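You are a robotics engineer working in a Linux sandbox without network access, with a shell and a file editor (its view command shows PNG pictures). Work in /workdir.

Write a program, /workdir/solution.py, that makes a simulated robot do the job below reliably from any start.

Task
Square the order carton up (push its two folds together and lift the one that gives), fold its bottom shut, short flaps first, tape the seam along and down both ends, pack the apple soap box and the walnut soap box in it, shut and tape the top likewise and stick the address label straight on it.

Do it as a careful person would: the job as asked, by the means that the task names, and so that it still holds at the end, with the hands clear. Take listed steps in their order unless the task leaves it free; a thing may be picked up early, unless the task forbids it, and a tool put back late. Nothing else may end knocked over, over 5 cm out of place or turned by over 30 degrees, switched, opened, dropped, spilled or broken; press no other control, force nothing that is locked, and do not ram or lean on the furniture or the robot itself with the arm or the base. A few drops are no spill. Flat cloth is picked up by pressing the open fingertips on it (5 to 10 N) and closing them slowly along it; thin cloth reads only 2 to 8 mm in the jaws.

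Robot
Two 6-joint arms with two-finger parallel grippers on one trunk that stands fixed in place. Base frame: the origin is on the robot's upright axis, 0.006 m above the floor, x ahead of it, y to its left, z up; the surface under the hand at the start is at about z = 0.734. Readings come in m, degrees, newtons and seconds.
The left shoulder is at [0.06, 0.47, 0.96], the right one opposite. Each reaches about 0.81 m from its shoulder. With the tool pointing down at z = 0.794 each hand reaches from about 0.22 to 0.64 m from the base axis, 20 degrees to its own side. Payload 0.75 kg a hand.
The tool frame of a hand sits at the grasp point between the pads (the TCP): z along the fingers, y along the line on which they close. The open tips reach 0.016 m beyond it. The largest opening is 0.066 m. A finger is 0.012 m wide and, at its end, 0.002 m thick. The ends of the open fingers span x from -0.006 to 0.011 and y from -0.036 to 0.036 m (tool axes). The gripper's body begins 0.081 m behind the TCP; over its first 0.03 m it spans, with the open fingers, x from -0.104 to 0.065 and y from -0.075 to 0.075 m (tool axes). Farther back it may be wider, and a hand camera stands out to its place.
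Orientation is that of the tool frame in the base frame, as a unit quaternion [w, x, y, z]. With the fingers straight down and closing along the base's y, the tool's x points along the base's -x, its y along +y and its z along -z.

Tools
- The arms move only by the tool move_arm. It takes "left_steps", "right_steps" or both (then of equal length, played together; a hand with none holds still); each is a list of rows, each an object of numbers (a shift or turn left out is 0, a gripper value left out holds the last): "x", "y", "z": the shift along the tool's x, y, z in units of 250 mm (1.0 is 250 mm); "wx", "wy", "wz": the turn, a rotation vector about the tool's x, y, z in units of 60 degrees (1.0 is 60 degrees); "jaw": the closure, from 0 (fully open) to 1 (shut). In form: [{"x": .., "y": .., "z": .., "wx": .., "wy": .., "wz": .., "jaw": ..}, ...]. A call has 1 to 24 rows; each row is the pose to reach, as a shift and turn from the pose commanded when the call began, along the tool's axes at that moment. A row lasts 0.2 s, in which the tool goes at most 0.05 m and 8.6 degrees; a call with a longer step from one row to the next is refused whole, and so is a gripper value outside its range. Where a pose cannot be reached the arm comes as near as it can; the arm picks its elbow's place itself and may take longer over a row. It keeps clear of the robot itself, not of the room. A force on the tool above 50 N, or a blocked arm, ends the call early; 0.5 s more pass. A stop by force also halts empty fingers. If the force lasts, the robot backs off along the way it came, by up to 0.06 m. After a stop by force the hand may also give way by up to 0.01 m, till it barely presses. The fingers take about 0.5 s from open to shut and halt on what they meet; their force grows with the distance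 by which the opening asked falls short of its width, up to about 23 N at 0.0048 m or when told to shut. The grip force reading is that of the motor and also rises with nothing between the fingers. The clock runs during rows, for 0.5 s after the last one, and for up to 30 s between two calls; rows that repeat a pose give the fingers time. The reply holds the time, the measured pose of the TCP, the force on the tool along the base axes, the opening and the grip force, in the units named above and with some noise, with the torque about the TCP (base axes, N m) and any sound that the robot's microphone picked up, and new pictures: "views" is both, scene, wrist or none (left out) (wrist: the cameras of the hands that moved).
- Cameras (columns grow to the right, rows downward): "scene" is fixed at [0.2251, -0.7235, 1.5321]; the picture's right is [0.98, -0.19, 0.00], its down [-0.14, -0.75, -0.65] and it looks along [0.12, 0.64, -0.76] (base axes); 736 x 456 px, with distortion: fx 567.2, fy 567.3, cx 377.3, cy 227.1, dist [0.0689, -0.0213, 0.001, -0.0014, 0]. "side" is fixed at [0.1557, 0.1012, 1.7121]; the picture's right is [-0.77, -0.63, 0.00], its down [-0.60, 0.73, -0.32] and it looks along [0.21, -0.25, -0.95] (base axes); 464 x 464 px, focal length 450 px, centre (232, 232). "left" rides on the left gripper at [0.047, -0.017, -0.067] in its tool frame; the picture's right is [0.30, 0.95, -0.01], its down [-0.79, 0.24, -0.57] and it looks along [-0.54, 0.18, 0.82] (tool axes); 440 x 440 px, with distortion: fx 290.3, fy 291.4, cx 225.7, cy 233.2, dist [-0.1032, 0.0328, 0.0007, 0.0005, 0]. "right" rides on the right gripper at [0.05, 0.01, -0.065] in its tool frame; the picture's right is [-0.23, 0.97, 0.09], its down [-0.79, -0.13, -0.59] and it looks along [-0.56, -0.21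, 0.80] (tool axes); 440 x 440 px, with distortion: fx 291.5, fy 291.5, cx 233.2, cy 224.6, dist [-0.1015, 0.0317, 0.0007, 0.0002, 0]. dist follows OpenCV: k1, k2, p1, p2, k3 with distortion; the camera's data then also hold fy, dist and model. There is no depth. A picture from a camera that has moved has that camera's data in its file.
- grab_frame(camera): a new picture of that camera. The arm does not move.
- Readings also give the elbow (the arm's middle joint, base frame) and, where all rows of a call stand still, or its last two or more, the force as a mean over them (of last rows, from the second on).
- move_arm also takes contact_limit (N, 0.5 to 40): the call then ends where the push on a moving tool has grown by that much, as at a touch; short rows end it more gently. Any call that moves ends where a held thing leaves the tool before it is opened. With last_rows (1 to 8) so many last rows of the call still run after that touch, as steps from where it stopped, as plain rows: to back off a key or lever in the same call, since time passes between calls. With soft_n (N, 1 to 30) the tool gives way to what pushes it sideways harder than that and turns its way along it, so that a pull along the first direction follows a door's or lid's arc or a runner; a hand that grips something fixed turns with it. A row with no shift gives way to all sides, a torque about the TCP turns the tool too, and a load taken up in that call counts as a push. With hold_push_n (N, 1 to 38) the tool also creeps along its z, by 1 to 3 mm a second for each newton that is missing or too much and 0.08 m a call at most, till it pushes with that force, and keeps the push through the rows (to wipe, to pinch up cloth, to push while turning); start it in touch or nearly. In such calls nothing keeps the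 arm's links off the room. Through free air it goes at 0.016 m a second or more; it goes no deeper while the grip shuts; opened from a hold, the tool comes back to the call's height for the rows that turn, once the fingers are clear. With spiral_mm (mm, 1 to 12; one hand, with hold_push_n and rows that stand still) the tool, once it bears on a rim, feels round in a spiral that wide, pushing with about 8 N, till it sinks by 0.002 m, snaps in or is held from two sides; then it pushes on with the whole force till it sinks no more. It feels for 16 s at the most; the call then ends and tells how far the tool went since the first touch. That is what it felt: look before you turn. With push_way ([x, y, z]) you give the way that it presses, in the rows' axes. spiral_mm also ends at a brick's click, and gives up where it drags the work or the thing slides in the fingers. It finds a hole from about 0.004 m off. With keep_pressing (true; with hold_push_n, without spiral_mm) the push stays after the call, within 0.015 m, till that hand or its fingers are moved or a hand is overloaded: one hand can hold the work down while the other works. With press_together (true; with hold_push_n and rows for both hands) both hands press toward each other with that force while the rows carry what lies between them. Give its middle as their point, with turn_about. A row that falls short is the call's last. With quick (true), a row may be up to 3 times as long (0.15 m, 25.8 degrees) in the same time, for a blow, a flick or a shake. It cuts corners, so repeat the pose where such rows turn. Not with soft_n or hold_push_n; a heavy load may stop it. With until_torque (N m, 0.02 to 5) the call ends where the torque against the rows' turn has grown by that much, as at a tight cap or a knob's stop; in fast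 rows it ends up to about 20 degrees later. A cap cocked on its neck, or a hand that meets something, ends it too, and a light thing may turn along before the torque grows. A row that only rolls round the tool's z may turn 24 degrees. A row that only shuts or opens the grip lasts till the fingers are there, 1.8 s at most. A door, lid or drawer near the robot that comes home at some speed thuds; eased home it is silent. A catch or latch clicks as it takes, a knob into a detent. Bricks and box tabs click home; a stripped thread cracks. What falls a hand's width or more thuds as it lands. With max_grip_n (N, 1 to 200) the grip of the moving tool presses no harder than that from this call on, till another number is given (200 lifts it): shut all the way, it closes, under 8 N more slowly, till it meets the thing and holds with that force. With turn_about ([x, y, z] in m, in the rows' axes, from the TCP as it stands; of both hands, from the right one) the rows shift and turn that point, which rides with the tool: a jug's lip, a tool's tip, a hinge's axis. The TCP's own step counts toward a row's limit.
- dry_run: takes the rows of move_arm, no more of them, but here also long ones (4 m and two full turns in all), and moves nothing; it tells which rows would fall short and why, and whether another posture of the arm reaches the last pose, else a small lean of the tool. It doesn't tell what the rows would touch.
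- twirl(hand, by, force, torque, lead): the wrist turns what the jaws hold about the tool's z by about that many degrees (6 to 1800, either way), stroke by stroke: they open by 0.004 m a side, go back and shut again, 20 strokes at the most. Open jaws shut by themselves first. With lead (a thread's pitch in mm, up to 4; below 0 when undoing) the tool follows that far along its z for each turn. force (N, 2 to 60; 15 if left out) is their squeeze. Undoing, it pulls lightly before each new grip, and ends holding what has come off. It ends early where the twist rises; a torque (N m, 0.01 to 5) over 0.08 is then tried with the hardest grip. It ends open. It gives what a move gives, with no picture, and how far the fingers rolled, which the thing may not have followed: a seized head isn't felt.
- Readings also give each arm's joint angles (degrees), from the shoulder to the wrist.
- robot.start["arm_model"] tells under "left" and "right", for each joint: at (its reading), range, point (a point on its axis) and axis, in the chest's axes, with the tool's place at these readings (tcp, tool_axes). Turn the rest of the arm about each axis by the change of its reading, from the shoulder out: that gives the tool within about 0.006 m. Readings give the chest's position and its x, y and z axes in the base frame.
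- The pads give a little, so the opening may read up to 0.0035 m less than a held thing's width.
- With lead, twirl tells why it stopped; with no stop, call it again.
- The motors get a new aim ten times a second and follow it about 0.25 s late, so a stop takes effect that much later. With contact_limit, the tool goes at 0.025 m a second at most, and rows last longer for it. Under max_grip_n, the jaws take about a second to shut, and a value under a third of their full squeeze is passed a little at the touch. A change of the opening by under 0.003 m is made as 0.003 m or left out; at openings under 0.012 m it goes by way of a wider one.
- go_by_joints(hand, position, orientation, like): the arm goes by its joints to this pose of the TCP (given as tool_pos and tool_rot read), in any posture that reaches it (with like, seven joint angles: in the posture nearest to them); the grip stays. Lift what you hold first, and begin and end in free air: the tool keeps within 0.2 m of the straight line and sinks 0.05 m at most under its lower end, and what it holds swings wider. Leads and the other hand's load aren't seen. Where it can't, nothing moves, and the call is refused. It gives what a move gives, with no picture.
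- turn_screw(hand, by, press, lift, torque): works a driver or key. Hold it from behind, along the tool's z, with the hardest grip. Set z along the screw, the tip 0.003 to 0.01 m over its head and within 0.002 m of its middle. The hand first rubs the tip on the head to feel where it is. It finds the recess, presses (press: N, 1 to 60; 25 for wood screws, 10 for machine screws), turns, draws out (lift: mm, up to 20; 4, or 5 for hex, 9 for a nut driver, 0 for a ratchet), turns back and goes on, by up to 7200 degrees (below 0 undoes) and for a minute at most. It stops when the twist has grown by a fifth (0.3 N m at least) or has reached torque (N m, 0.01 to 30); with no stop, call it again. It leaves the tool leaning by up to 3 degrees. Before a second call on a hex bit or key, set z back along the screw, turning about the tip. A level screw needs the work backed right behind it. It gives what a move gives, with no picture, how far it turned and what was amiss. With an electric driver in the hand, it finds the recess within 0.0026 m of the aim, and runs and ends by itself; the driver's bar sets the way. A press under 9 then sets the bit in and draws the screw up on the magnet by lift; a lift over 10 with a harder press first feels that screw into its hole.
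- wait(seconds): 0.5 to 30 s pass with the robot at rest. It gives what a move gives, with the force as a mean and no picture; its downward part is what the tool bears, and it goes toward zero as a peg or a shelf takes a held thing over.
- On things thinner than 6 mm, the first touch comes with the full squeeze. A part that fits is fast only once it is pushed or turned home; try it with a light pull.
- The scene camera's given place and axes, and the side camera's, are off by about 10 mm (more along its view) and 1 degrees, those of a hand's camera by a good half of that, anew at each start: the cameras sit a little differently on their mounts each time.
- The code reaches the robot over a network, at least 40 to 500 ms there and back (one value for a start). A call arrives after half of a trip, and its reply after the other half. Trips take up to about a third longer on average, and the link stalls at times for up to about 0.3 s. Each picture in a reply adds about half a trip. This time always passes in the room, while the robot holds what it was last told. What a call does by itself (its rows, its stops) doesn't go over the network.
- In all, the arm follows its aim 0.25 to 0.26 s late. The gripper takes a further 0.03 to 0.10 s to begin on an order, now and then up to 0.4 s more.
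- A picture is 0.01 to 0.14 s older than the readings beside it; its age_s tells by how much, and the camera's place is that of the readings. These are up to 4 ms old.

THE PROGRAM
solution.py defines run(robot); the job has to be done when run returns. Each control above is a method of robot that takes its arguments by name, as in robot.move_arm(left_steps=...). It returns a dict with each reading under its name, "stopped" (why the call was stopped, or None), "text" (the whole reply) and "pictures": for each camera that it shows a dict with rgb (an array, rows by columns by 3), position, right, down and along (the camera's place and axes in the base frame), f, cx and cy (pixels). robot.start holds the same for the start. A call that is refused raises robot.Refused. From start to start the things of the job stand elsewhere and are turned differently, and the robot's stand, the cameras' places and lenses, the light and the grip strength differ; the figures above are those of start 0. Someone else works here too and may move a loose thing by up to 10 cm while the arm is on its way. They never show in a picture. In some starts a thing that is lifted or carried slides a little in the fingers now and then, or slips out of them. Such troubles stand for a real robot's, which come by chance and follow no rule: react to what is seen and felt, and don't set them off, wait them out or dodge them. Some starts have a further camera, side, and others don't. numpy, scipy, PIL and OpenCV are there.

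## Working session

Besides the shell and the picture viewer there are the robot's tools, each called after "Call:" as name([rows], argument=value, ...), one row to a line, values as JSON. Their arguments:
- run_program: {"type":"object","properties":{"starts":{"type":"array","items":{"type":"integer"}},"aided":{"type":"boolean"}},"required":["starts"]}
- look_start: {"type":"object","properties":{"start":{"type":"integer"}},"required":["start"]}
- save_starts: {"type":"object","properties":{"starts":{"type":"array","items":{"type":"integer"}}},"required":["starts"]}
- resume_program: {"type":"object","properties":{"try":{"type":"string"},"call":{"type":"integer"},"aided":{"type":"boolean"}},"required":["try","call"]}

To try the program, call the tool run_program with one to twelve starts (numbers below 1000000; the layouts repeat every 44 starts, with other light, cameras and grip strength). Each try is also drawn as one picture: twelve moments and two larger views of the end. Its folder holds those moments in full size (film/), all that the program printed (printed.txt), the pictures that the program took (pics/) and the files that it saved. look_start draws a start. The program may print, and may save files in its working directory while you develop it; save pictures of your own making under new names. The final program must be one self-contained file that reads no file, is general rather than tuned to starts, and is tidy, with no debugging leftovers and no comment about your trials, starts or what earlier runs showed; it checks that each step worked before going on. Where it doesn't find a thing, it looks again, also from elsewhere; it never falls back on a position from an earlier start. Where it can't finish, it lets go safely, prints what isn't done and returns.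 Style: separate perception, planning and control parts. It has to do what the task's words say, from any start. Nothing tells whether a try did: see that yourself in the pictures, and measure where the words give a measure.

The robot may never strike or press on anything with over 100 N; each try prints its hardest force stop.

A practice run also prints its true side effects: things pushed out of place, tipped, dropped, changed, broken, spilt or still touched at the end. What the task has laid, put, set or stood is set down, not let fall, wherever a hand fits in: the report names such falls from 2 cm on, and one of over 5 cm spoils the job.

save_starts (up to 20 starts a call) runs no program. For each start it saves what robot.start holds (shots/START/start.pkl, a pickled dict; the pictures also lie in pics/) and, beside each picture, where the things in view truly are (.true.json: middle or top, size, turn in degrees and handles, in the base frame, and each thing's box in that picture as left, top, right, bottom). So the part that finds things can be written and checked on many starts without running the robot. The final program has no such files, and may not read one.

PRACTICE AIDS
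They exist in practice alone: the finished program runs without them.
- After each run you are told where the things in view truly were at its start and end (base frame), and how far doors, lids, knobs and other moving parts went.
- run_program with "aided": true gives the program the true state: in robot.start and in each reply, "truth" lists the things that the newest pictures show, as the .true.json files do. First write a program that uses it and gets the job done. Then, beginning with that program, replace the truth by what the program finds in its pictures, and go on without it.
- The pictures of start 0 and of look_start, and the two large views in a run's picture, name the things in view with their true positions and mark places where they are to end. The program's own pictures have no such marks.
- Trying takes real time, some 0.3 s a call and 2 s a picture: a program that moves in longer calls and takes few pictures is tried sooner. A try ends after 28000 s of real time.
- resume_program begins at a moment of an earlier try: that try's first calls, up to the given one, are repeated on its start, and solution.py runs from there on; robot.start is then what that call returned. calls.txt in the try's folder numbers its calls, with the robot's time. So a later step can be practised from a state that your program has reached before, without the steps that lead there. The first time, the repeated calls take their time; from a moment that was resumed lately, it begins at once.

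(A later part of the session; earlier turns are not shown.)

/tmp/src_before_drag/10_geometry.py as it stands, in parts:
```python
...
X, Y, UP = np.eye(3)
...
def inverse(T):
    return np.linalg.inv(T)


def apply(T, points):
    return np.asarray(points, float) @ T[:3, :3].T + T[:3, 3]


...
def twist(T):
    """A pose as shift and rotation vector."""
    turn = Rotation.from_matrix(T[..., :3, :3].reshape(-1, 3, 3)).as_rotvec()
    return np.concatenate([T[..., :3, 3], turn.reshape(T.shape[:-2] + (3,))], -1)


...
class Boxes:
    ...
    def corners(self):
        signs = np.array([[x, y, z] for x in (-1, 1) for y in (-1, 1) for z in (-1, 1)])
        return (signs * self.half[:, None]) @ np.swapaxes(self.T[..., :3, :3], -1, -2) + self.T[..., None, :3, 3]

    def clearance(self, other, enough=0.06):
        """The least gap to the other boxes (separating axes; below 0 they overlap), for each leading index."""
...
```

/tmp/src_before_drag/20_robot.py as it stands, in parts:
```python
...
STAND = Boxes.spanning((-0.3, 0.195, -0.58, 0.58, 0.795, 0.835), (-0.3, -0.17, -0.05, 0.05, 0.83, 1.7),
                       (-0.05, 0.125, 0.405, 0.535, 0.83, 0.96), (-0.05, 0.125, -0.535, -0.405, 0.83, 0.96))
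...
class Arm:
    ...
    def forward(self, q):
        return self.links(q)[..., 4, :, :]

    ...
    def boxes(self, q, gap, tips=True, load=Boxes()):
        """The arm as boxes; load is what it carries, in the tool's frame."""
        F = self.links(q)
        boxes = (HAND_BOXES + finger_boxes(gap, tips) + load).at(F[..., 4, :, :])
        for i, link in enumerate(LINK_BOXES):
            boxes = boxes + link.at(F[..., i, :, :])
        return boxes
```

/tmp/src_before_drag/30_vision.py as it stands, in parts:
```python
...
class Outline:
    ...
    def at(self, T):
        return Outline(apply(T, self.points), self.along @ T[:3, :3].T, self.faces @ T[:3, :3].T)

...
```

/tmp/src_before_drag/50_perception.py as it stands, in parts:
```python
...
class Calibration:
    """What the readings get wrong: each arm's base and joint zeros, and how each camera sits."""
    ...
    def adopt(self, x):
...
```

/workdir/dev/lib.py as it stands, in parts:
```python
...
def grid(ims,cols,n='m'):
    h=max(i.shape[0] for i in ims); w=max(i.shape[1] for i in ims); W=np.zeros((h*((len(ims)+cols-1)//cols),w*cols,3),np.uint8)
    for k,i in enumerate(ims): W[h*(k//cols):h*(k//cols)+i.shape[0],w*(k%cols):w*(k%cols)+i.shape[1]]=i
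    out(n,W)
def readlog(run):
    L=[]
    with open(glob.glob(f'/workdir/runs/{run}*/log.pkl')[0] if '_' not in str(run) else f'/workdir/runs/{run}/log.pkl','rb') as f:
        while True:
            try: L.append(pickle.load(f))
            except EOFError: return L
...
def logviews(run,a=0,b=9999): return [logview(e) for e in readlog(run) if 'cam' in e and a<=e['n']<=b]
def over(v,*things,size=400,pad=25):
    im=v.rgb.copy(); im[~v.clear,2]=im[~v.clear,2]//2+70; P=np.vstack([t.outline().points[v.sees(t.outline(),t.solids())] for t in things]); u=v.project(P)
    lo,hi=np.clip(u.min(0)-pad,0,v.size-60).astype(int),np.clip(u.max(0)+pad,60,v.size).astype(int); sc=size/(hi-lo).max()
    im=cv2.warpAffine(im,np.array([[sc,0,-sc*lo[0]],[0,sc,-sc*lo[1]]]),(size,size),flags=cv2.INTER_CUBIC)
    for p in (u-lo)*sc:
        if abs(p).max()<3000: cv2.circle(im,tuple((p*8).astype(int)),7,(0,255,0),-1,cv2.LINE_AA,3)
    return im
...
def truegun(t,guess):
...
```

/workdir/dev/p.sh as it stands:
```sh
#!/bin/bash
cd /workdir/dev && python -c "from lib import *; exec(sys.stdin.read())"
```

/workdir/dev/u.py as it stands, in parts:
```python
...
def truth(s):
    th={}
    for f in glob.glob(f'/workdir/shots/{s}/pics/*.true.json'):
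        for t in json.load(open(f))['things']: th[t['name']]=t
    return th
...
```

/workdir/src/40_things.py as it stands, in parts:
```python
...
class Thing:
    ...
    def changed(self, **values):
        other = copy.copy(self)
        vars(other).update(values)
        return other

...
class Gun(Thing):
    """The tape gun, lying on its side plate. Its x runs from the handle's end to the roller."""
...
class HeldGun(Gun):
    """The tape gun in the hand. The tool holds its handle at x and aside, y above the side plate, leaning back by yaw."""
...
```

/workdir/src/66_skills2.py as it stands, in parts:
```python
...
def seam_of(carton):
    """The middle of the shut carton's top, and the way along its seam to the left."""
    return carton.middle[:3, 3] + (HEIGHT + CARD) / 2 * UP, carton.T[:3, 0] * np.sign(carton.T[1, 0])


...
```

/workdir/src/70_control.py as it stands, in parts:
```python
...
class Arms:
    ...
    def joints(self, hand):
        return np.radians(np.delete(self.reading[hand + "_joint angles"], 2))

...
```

```bash
cd /workdir && cat src/20_robot.py; dev/p.sh <<'EOF'
V=logviews('086_start80',576,578)
ims=[]
for v in V:
    print(v.name,v.n, v.truth.get('red tape gun'))
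    arm=v.cal.arms['right']; T=arm.forward(v.joints['right'])
    held=HeldGun(42.455).changed(x=-0.034,y=0.032,aside=-0.015,tool=T)
    c=v.things['carton']
    ims.append(over(v,held,size=800,pad=40))
    G=truegun(v.truth['red tape gun'],held.T) if 'red tape gun' in v.truth else None
    if G is not None:
        top,a=seam_of(c); F=np.array([a,UP,np.cross(UP,a)])
        print('roller true',F@(apply(G,Gun.roller)+[-.002,.006,-.002]-top)*1e3,'model',F@(apply(held.T,Gun.roller)-top)*1e3, np.degrees(twist(inverse(held.T)@G)[3:]))
        print(np.degrees(v.joints['right']))
        B=arm.boxes(v.joints['right'],0.022)
        for k in range(len(B.half)): print(k, B[k:k+1].clearance(STAND), B[k:k+1].clearance(v.cal.arms['left'].boxes(v.joints['left'],0.034)))
        S=Gun.local_solids.at(G)
        for k in range(len(S.half)): print('g',k, S[k:k+1].clearance(STAND), S[k:k+1].corners()[0].min(0))
grid(ims,2)
EOF
```

```text
# ======================================================================================
# The robot's model
# ======================================================================================

HANDS = ("left", "right")
OTHER = {"left": "right", "right": "left"}
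LIMITS = np.radians([[-175, 175], [-104, 70], [2, 178], [-175, 175], [-105, 126], [-175, 175]])
STIFFNESS = np.array([68.0, 220, 200, 30, 50, 6])  # N m / rad
FLEX = 0.15  # the joints give by so much more than their readings show
UPPER_ARM, FOREARM, HAND_LENGTH = np.array([0.06, 0, 0.3]), 0.3, 0.2
TIP = 0.0145  # how far the fingertips reach beyond the TCP
OPEN = 0.066

LINK_BOXES = (Boxes.spanning((-0.02, 0.02, -0.045, 0.045, 0.08, 0.31), (0, 0.085, -0.055, 0.055, 0.275, 0.325)),
              Boxes.spanning((-0.022, 0.022, -0.05, 0.05, -0.02, 0.07), (-0.022, 0.022, -0.022, 0.022, 0.07, 0.2)),
              Boxes.spanning((-0.038, 0.02, -0.032, 0.032, -0.1, 0.018)),
              Boxes.spanning((-0.038, 0.02, -0.026, 0.026, 0, 0.07)))
HAND_BOXES = Boxes.spanning((-0.037, 0.017, -0.018, 0.018, -0.145, -0.1),  # motor
                            (-0.017, 0.024, -0.075, 0.075, -0.107, -0.081),  # rail
                            (-0.114, -0.062, -0.022, 0.022, -0.145, -0.1),  # block on the back
                            (-0.07, -0.03, -0.015, 0.015, -0.143, -0.12),  # its bracket
                            (0.024, 0.065, -0.028, 0.028, -0.09, -0.055))  # camera
FINGER_BOXES = Boxes.spanning((-0.03, 0.03, 0.01, 0.036, -0.081, -0.04), (-0.023, 0.023, 0.006, 0.025, -0.04, -0.022),
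                              (-0.016, 0.016, 0.003, 0.016, -0.022, -0.004), (-0.009, 0.009, 0, 0.006, -0.004, TIP))
STAND = Boxes.spanning((-0.3, 0.195, -0.58, 0.58, 0.795, 0.835), (-0.3, -0.17, -0.05, 0.05, 0.83, 1.7),
                       (-0.05, 0.125, 0.405, 0.535, 0.83, 0.96), (-0.05, 0.125, -0.535, -0.405, 0.83, 0.96))


def finger_boxes(gap, tips=True):
    finger = FINGER_BOXES[:4 if tips else 2].at(pose(np.multiply.outer(gap, Y / 2)))
    return finger + finger.at(np.diag([-1.0, -1, 1, 1]))


def finger_wedges(gap):
    """The corners of a snug hull round each finger, in the tool's frame."""
    return np.array([[(x * wide + 0.0015, s * (gap / 2 + y), z) for wide, ys, z in
                      ((0.0055, (-0.002, 0.005), TIP + 0.003), (0.036, (0.005, 0.04), -0.055)) for x in (-1, 1) for y in ys]
                     for s in (-1, 1)])


class Arm:
    """Kinematics of one arm in terms of its joint readings, corrected by what calibration has found."""

    def __init__(self, hand):
        self.hand, self.sign = hand, 1 if hand == "right" else -1
        self.shoulder = np.array([0.06, -0.47 * self.sign, 0.96])
        self.base, self.offsets = pose(self.shoulder), np.zeros(6)

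    def links(self, q):
        """Frames of upper arm, forearm, rolled forearm, wrist and tool for joint readings q (..., 6)."""
        q = q + self.offsets
        waist = spin(2, self.sign * q[..., 0])
        upper, fore = waist @ spin(1, q[..., 1]), waist @ spin(1, q[..., 1] + q[..., 2])
        elbow = upper @ UPPER_ARM
        wrist = elbow + FOREARM * fore[..., 2]
        rolled = fore @ spin(2, self.sign * q[..., 3])
        bent = rolled @ spin(1, q[..., 4])
        tool = bent @ spin(2, self.sign * q[..., 5])
        places = np.stack([0 * elbow, elbow, wrist, wrist, wrist + HAND_LENGTH * tool[..., 2]], -2)
        return self.base @ pose(places, np.stack([upper, fore, rolled, bent, tool], -3))

    def forward(self, q):
        return self.links(q)[..., 4, :, :]

    def backward(self, T, flipped=False):
        """Joint readings for tool poses T (..., 4, 4), with the wrist bent one way or the other; NaN out of reach."""
        T = inverse(self.base) @ T
        s, g, R = self.sign, -1 if flipped else 1, T[..., :3, :3]
        d = T[..., :3, 3] - HAND_LENGTH * R[..., 2]
        waist, out, upper = np.arctan2(d[..., 1], d[..., 0]), np.hypot(d[..., 0], d[..., 1]), np.linalg.norm(UPPER_ARM)
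        c = (out ** 2 + d[..., 2] ** 2 - upper ** 2 - FOREARM ** 2) / (2 * upper * FOREARM)
        elbow = np.arccos(np.where(abs(c) <= 1, c, np.nan))
        slope = np.arctan2(out, d[..., 2]) - np.arctan2(FOREARM * np.sin(elbow), upper + FOREARM * c)
        shoulder = slope - np.arctan2(UPPER_ARM[0], UPPER_ARM[2])
        M = np.swapaxes(spin(2, waist) @ spin(1, slope + elbow), -1, -2) @ R
        wrist = (s * np.arctan2(g * M[..., 1, 2], g * M[..., 0, 2]), g * np.arccos(np.clip(M[..., 2, 2], -1, 1)),
                 s * np.arctan2(g * M[..., 2, 1], -g * M[..., 2, 0]))
        return np.stack([s * waist, shoulder, slope + elbow - shoulder, *wrist], -1) - self.offsets

    def give(self, q, force, at=(0, 0, TIP)):
        """How far the soft joints give under a force (base axes) on a point of the tool."""
        F = self.links(q)
        point = F[..., 4, :3, :] @ [*at, 1]
        directions = np.stack([np.broadcast_to(self.sign * UP, point.shape), F[..., 0, :3, 1], F[..., 0, :3, 1],
                               self.sign * F[..., 1, :3, 2], F[..., 2, :3, 1], self.sign * F[..., 4, :3, 2]], -2)
        levers = point[..., None, :] - F[..., :3, 3][..., [0, 0, 1, 2, 2, 2], :]
        return (np.cross(levers, np.asarray(force, float)[..., None, :]) * directions).sum(-1) / STIFFNESS

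    def lag(self, q, sense):
        """How far the joints come to rest from their command, when they last moved in this sense (-1 to 1)."""
        out = (self.links(q)[[1, 2, 4], :3, 3] - self.shoulder) @ heading(self.sign * np.degrees(q[0]))
        shoulder, elbow = out @ [8.4, 9.3, 3.5], out @ [-12.8, 9.3, 3.5]  # moments of the arm's weight
        friction = np.array([0.15, 0.25 + 0.07 * abs(shoulder), 0.2 + 0.08 * abs(elbow), 0.4, 0.3, 0.3])
        return np.radians([0, 0.16 * shoulder, 0.085 * elbow, 0, 0, 0] - sense * friction)

    def boxes(self, q, gap, tips=True, load=Boxes()):
        """The arm as boxes; load is what it carries, in the tool's frame."""
        F = self.links(q)
        boxes = (HAND_BOXES + finger_boxes(gap, tips) + load).at(F[..., 4, :, :])
        for i, link in enumerate(LINK_BOXES):
            boxes = boxes + link.at(F[..., i, :, :])
        return boxes
scene 577 {'name': 'red tape gun', 'centre': [0.227, 0.058, 0.933], 'size': [0.307, 0.125, 0.058], 'yaw': -38.0, 'tilt': 86, 'foot_top_z': [0.835, 1.031], 'handles': [[0.151, 0.116, 0.938]]}
roller true [121.5195   6.5634  -2.7044] model [140.551  -16.0745  -0.283 ] [-0.9863 -0.3363  8.1309]
[ 98.3  45.6  73.1 -82.3  76.7  42.2]
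0 0.06 0.06
1 0.03701007832333923 0.06
2 0.06 0.06
3 0.06 0.06
4 0.06 0.06
5 0.049848243386130725 0.06
6 0.056564920520028025 0.06
7 0.06 0.06
8 0.06 0.06
9 0.06 0.06
10 0.06 0.06
11 0.06 0.06
12 0.06 0.06
13 0.03819488328519956 0.06
14 0.06 0.06
15 0.06 0.06
16 0.06 0.06
17 0.06 0.06
18 0.06 0.06
g 0 0.06 [ 0.2041 -0.0145  0.8949]
g 1 0.06 [ 0.2041 -0.0144  0.8794]
g 2 0.052016231127581296 [ 0.2165 -0.0097  0.8794]
g 3 0.06 [0.0969 0.0622 0.9095]
g 4 0.06 [ 0.2832 -0.0503  0.8374]
side 578 {'name': 'red tape gun', 'centre': [0.227, 0.058, 0.933], 'size': [0.307, 0.125, 0.058], 'yaw': -38.0, 'tilt': 86, 'foot_top_z': [0.835, 1.031], 'handles': [[0.151, 0.116, 0.938]]}
roller true [121.5195   6.5634  -2.7044] model [140.551  -16.0745  -0.283 ] [-0.9863 -0.3363  8.1309]
[ 98.3  45.6  73.1 -82.3  76.7  42.2]
0 0.06 0.06
1 0.03701007832333923 0.06
2 0.06 0.06
3 0.06 0.06
4 0.06 0.06
5 0.049848243386130725 0.06
6 0.056564920520028025 0.06
7 0.06 0.06
8 0.06 0.06
9 0.06 0.06
10 0.06 0.06
11 0.06 0.06
12 0.06 0.06
13 0.03819488328519956 0.06
14 0.06 0.06
15 0.06 0.06
16 0.06 0.06
17 0.06 0.06
18 0.06 0.06
g 0 0.06 [ 0.2041 -0.0145  0.8949]
g 1 0.06 [ 0.2041 -0.0144  0.8794]
g 2 0.052016231127581296 [ 0.2165 -0.0097  0.8794]
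g 3 0.06 [0.0969 0.0622 0.9095]
g 4 0.06 [ 0.2832 -0.0503  0.8374]
```

View /workdir/pics/m.png

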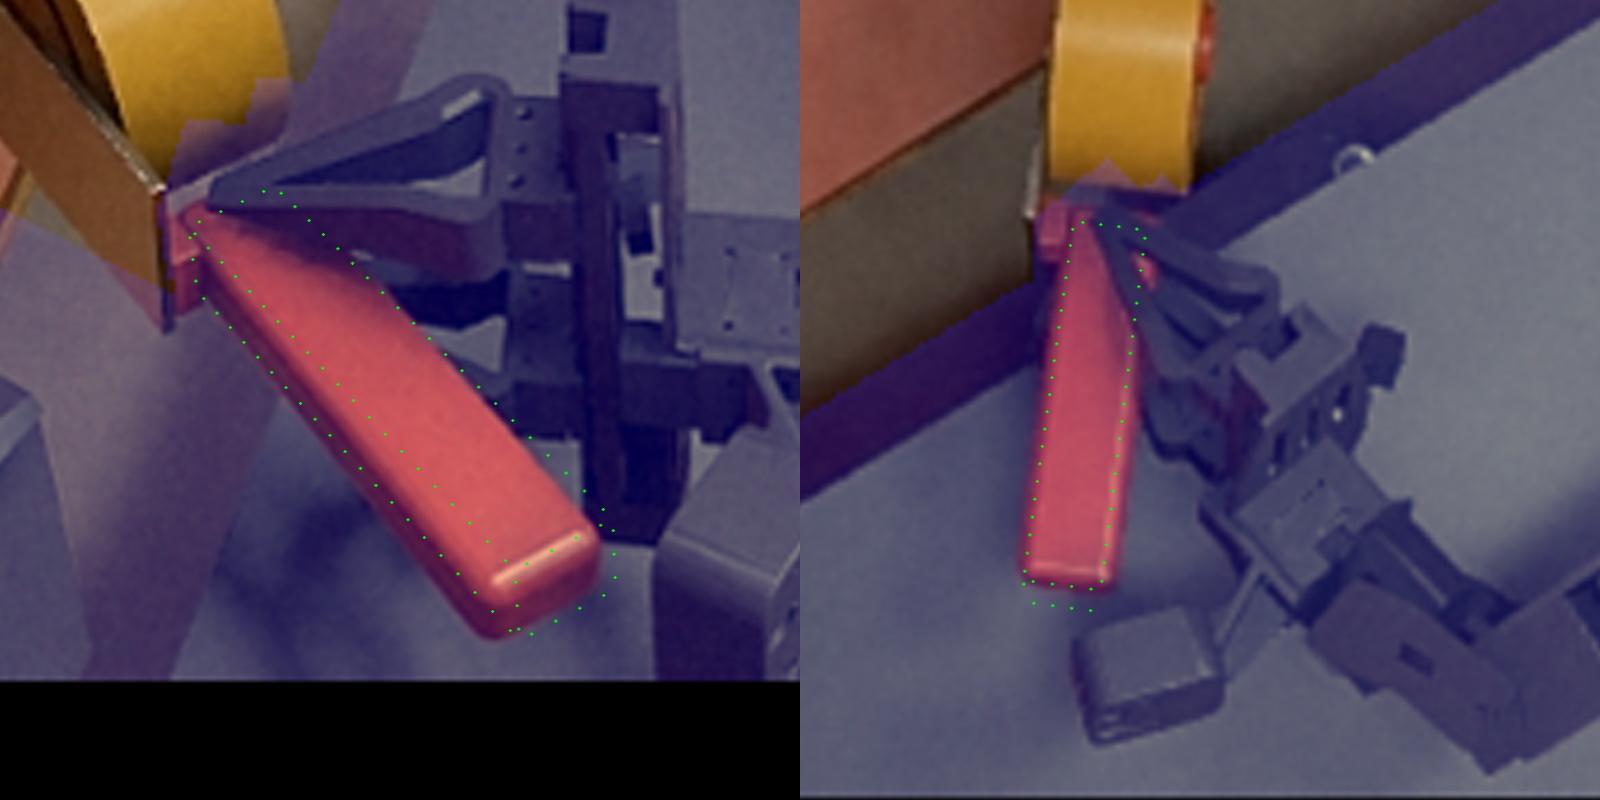

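```bash
cd /workdir && for r in runs/08[2-6]_*; do echo $r; grep -E "roller [0-9]|held -|TROUBLE" $r/dbg.txt | awk '{ if ($3=="held") printf "\n  held %s %s %s |", $4,$5,$6; else if ($3=="TROUBLE") printf " TROUBLE"; else { s=$0; sub(/.*roller /,"",s); sub(/ behind.*/,"",s); gsub(/ +/," ",s); gsub(/\./,"",s); printf " %s", s} }'; echo; done 2>&1 | cut -c1-220; dev/p.sh <<'EOF'
for run in ['082_start2','082_start4','082_start10','082_start11','086_start1','086_start62','086_start73','086_start74','086_start80']:
    txt=open(f'/workdir/runs/{run}/dbg.txt').read().splitlines()
    helds=[(int(l.split()[0]),[float(x) for x in l.split()[3:6]], float(l.split()[6]) if not l.split()[6].startswith('[') else -0.0173) for l in txt if ' held -' in l]
    L=[e for e in readlog(run) if 'cam' in e]
    for n,(x,y,yaw),aside in helds:
        res=[]
        for e in L:
            if n-1<=e['n']<=n+30 and e['cam']=='scene':
                t={t['name']:t for t in e['truth'] or []}.get('red tape gun')
                if not t: continue
                cal=Calibration(e['cams']); cal.seats=e['seats']; cal.adopt(e['cal'])
                q=np.radians(np.delete(e['read']['right_joint angles'],2))
                held=HeldGun(yaw).changed(x=x,y=y,aside=aside,tool=cal.arms['right'].forward(q))
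                G=truegun(t,held.T)
                res.append((e['n'],((apply(inverse(held.T)@G,Gun.roller)-Gun.roller)*1e3).round()))
        print(run,n,res[0],res[-1])
EOF
```

```text
runs/082_start1

  held -0.036 0.028 56.049 | 1 [-82 18 -3] TROUBLE
  held -0.036 0.027 55.614 | 1 [-82 19 -4] TROUBLE
  held -0.034 0.027 56.544 | 1 [-82 20 -3]
runs/082_start10

  held -0.036 0.029 42.163 | 1 [-82 19 -4] 2 [-17 20 -1] 3 [135 -9 1] 4 [134 -55 5]
  held -0.036 0.031 42.27 | 1 [-82 14 0] 2 [-14 16 4] 3 [134 -6 2] 4 [132 -43 4]
runs/082_start11

  held -0.04 0.03 42.225 |
  held -0.038 0.03 42.305 |
  held -0.037 0.03 42.563 | TROUBLE
  held -0.038 0.03 41.149 |
  held -0.037 0.029 42.162 |
  held -0.037 0.031 40.533 | TROUBLE
  held -0.037 0.028 42.354 | 1 [-82 16 -3] 2 [-16 18 -0] 3 [133 -7 2] 4 [128 -50 5]
  held -0.039 0.028 42.99 | 1 [-82 13 -1] 2 [-18 16 1] 3 [129 -7 4] 4 [127 -44 8]
runs/082_start2

  held -0.036 0.03 42.657 | 1 [-84 17 -3] 2 [-20 20 2] 3 [132 -6 2] 4 [124 -47 2] 4 [124 -46 1] 4 [124 -51 2]
  held -0.036 0.029 42.361 | 1 [-82 17 -4] 2 [-16 20 -2] 3 [134 -4 0] 4 [126 -41 6]
runs/082_start4

  held -0.039 0.028 55.758 | 1 [-83 17 -2] 2 [-17 20 2] 3 [132 -4 -1] 4 [124 -47 2]
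  held -0.039 0.028 55.699 | 1 [-86 16 -1] 2 [-19 18 2] 3 [132 -4 0] 4 [122 -41 5]
runs/082_start7

  held -0.04 0.03 42.006 | 1 [-81 16 -3] 2 [-14 18 2] 3 [135 -6 2] 4 [105 -47 3] 4 [104 -47 3] TROUBLE
  held -0.04 0.032 42.397 | 1 [-82 15 -3] 2 [-15 16 2] 3 [132 -9 3] 4 [127 -52 6]
  held -0.039 0.03 42.13 | TROUBLE TROUBLE
runs/083_start1

  held -0.038 0.027 55.71 |
runs/084_start1

runs/085_start2

runs/086_start1

  held -0.038 0.027 56.04 | 1 [-86 19 -5] 2 [-20 20 -1] 3 [133 -3 -1] 4 [126 -49 -0]
  held -0.035 0.026 55.491 | 1 [-85 19 -4] 2 [-20 22 -2] 3 [125 5 0] 3 [128 3 2] 3 [140 -11 3] 4 [129 -50 8]
runs/086_start44
 TROUBLE TROUBLE
runs/086_start62

  held -0.038 0.026 50.092 | 1 [-108 13 1] 1 [-109 13 2] 1 [-106 14 2] 1 [-45 25 -8] 2 [25 22 -3] TROUBLE
  held -0.039 0.026 42.784 | 1 [-107 15 1] 1 [-67 21 -6] 2 [-2 22 -3] 3 [141 -17 4] 4 [128 -56 4]
  held -0.034 0.027 43.529 | 1 [-107 16 -3] 1 [-71 20 -4] 2 [-5 21 -3] 3 [140 -15 4] 4 [131 -50 9]
runs/086_start73

  held -0.04 0.032 42.548 | 1 [-80 15 -3] 2 [-14 18 0] 3 [130 -10 3] 4 [124 -50 5]
  held -0.034 0.028 42.651 | 1 [-84 19 -3] 2 [-20 20 0] 3 [134 -7 4] 4 [128 -44 7]
runs/086_start74

  held -0.036 0.029 44.332 | 1 [-111 14 3] 1 [-113 14 5] 1 [-35 25 -7] 2 [25 23 -4] TROUBLE
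  held -0.038 0.029 44.844 | 1 [-80 18 -4] 2 [-15 21 1] 3 [136 -10 2] 4 [130 -50 6] TROUBLE
  held -0.04 0.028 47.162 | 1 [-84 19 -4] 2 [-21 21 -1] 3 [136 -6 5] 4 [128 -42 4]
runs/086_start80

  held -0.032 0.032 42.599 | 1 [-103 15 1] 1 [-77 20 -3] 2 [-10 22 -1] 3 [142 -11 2] 4 [140 -55 5]
  held -0.034 0.032 42.455 | 1 [-82 17 -2] 2 [-19 20 1] 3 [134 1 -0] 4 [137 -2 -2] 4 [138 -3 -3] 4 [142 -10 -0] 4 [142 -10 -0] 4 [143 -12 -1] TROUBLE
  held -0.036 0.03 43.023 | 1 [-82 16 -3] 2 [-16 18 -0] 3 [136 -1 1] 4 [138 -4 -2] 4 [138 -5 -2] 4 [142 -10 -2] 4 [142 -10 -2] 4 [144 -15 -1] TROUBLE
082_start2 286 (285, array([ 3., -1.,  1.])) (304, array([ 5., -3.,  2.]))
082_start2 547 (546, array([ 5., -0., -0.])) (567, array([ 7., -1.,  1.]))
082_start4 342 (341, array([ 2.,  7., -1.])) (363, array([ 6.,  6., -1.]))
082_start4 614 (613, array([ 1.,  6., -7.])) (635, array([ 4.,  7., -3.]))
082_start10 303 (302, array([ 4.,  4., -1.])) (324, array([ 5.,  6., -2.]))
082_start10 591 (590, array([ 0., -1., -3.])) (609, array([ 2.,  4., -5.]))
082_start11 265 (264, array([-0., -2.,  3.])) (294, array([  -4.,  -64., -351.]))
082_start11 269 (268, array([ 2., -2.,  3.])) (298, array([  -1.,  -64., -351.]))
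082_start11 273 (272, array([ 3., -2.,  4.])) (302, array([  5.,  -5., -66.]))
082_start11 321 (320, array([ 3.,  2., -3.])) (350, array([  -9.,  -58., -355.]))
082_start11 325 (324, array([ 4.,  2., -1.])) (352, array([  -2.,  -58., -353.]))
082_start11 329 (328, array([ 4.,  2., -4.])) (356, array([  3.,  -5., -71.]))
082_start11 373 (372, array([ 3.,  2., -0.])) (390, array([ 5.,  0., -0.]))
082_start11 648 (647, array([ 1., -0.,  2.])) (668, array([ 3., -1., -2.]))
086_start1 288 (287, array([4., 4., 1.])) (306, array([7., 3., 1.]))
086_start1 591 (590, array([ 7.,  6., -3.])) (609, array([10.,  4.,  2.]))
086_start62 325 (324, array([ 2.,  7., -1.])) (346, array([ 5.,  7., -6.]))
086_start62 397 (396, array([4., 6., 1.])) (417, array([ 6.,  7., -0.]))
086_start62 682 (681, array([ 5.,  7., -1.])) (701, array([ 7.,  9., -3.]))
086_start73 314 (313, array([-3., -1., -3.])) (334, array([ 1., -1., -4.]))
086_start73 585 (584, array([ 4.,  6., -5.])) (604, array([ 4.,  3., -5.]))
086_start74 341 (340, array([7., 4., 1.])) (361, array([11.,  0.,  2.]))
086_start74 404 (403, array([6., 3., 2.])) (424, array([ 8.,  1., -2.]))
086_start74 688 (687, array([6., 4., 6.])) (705, array([10.,  2.,  1.]))
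086_start80 261 (260, array([4., 7., 4.])) (280, array([ 6., 12.,  4.]))
086_start80 542 (541, array([2., 9., 3.])) (561, array([ 4., 13.,  2.]))
086_start80 617 (616, array([-1.,  5.,  3.])) (634, array([ 3., 13.,  3.]))
```

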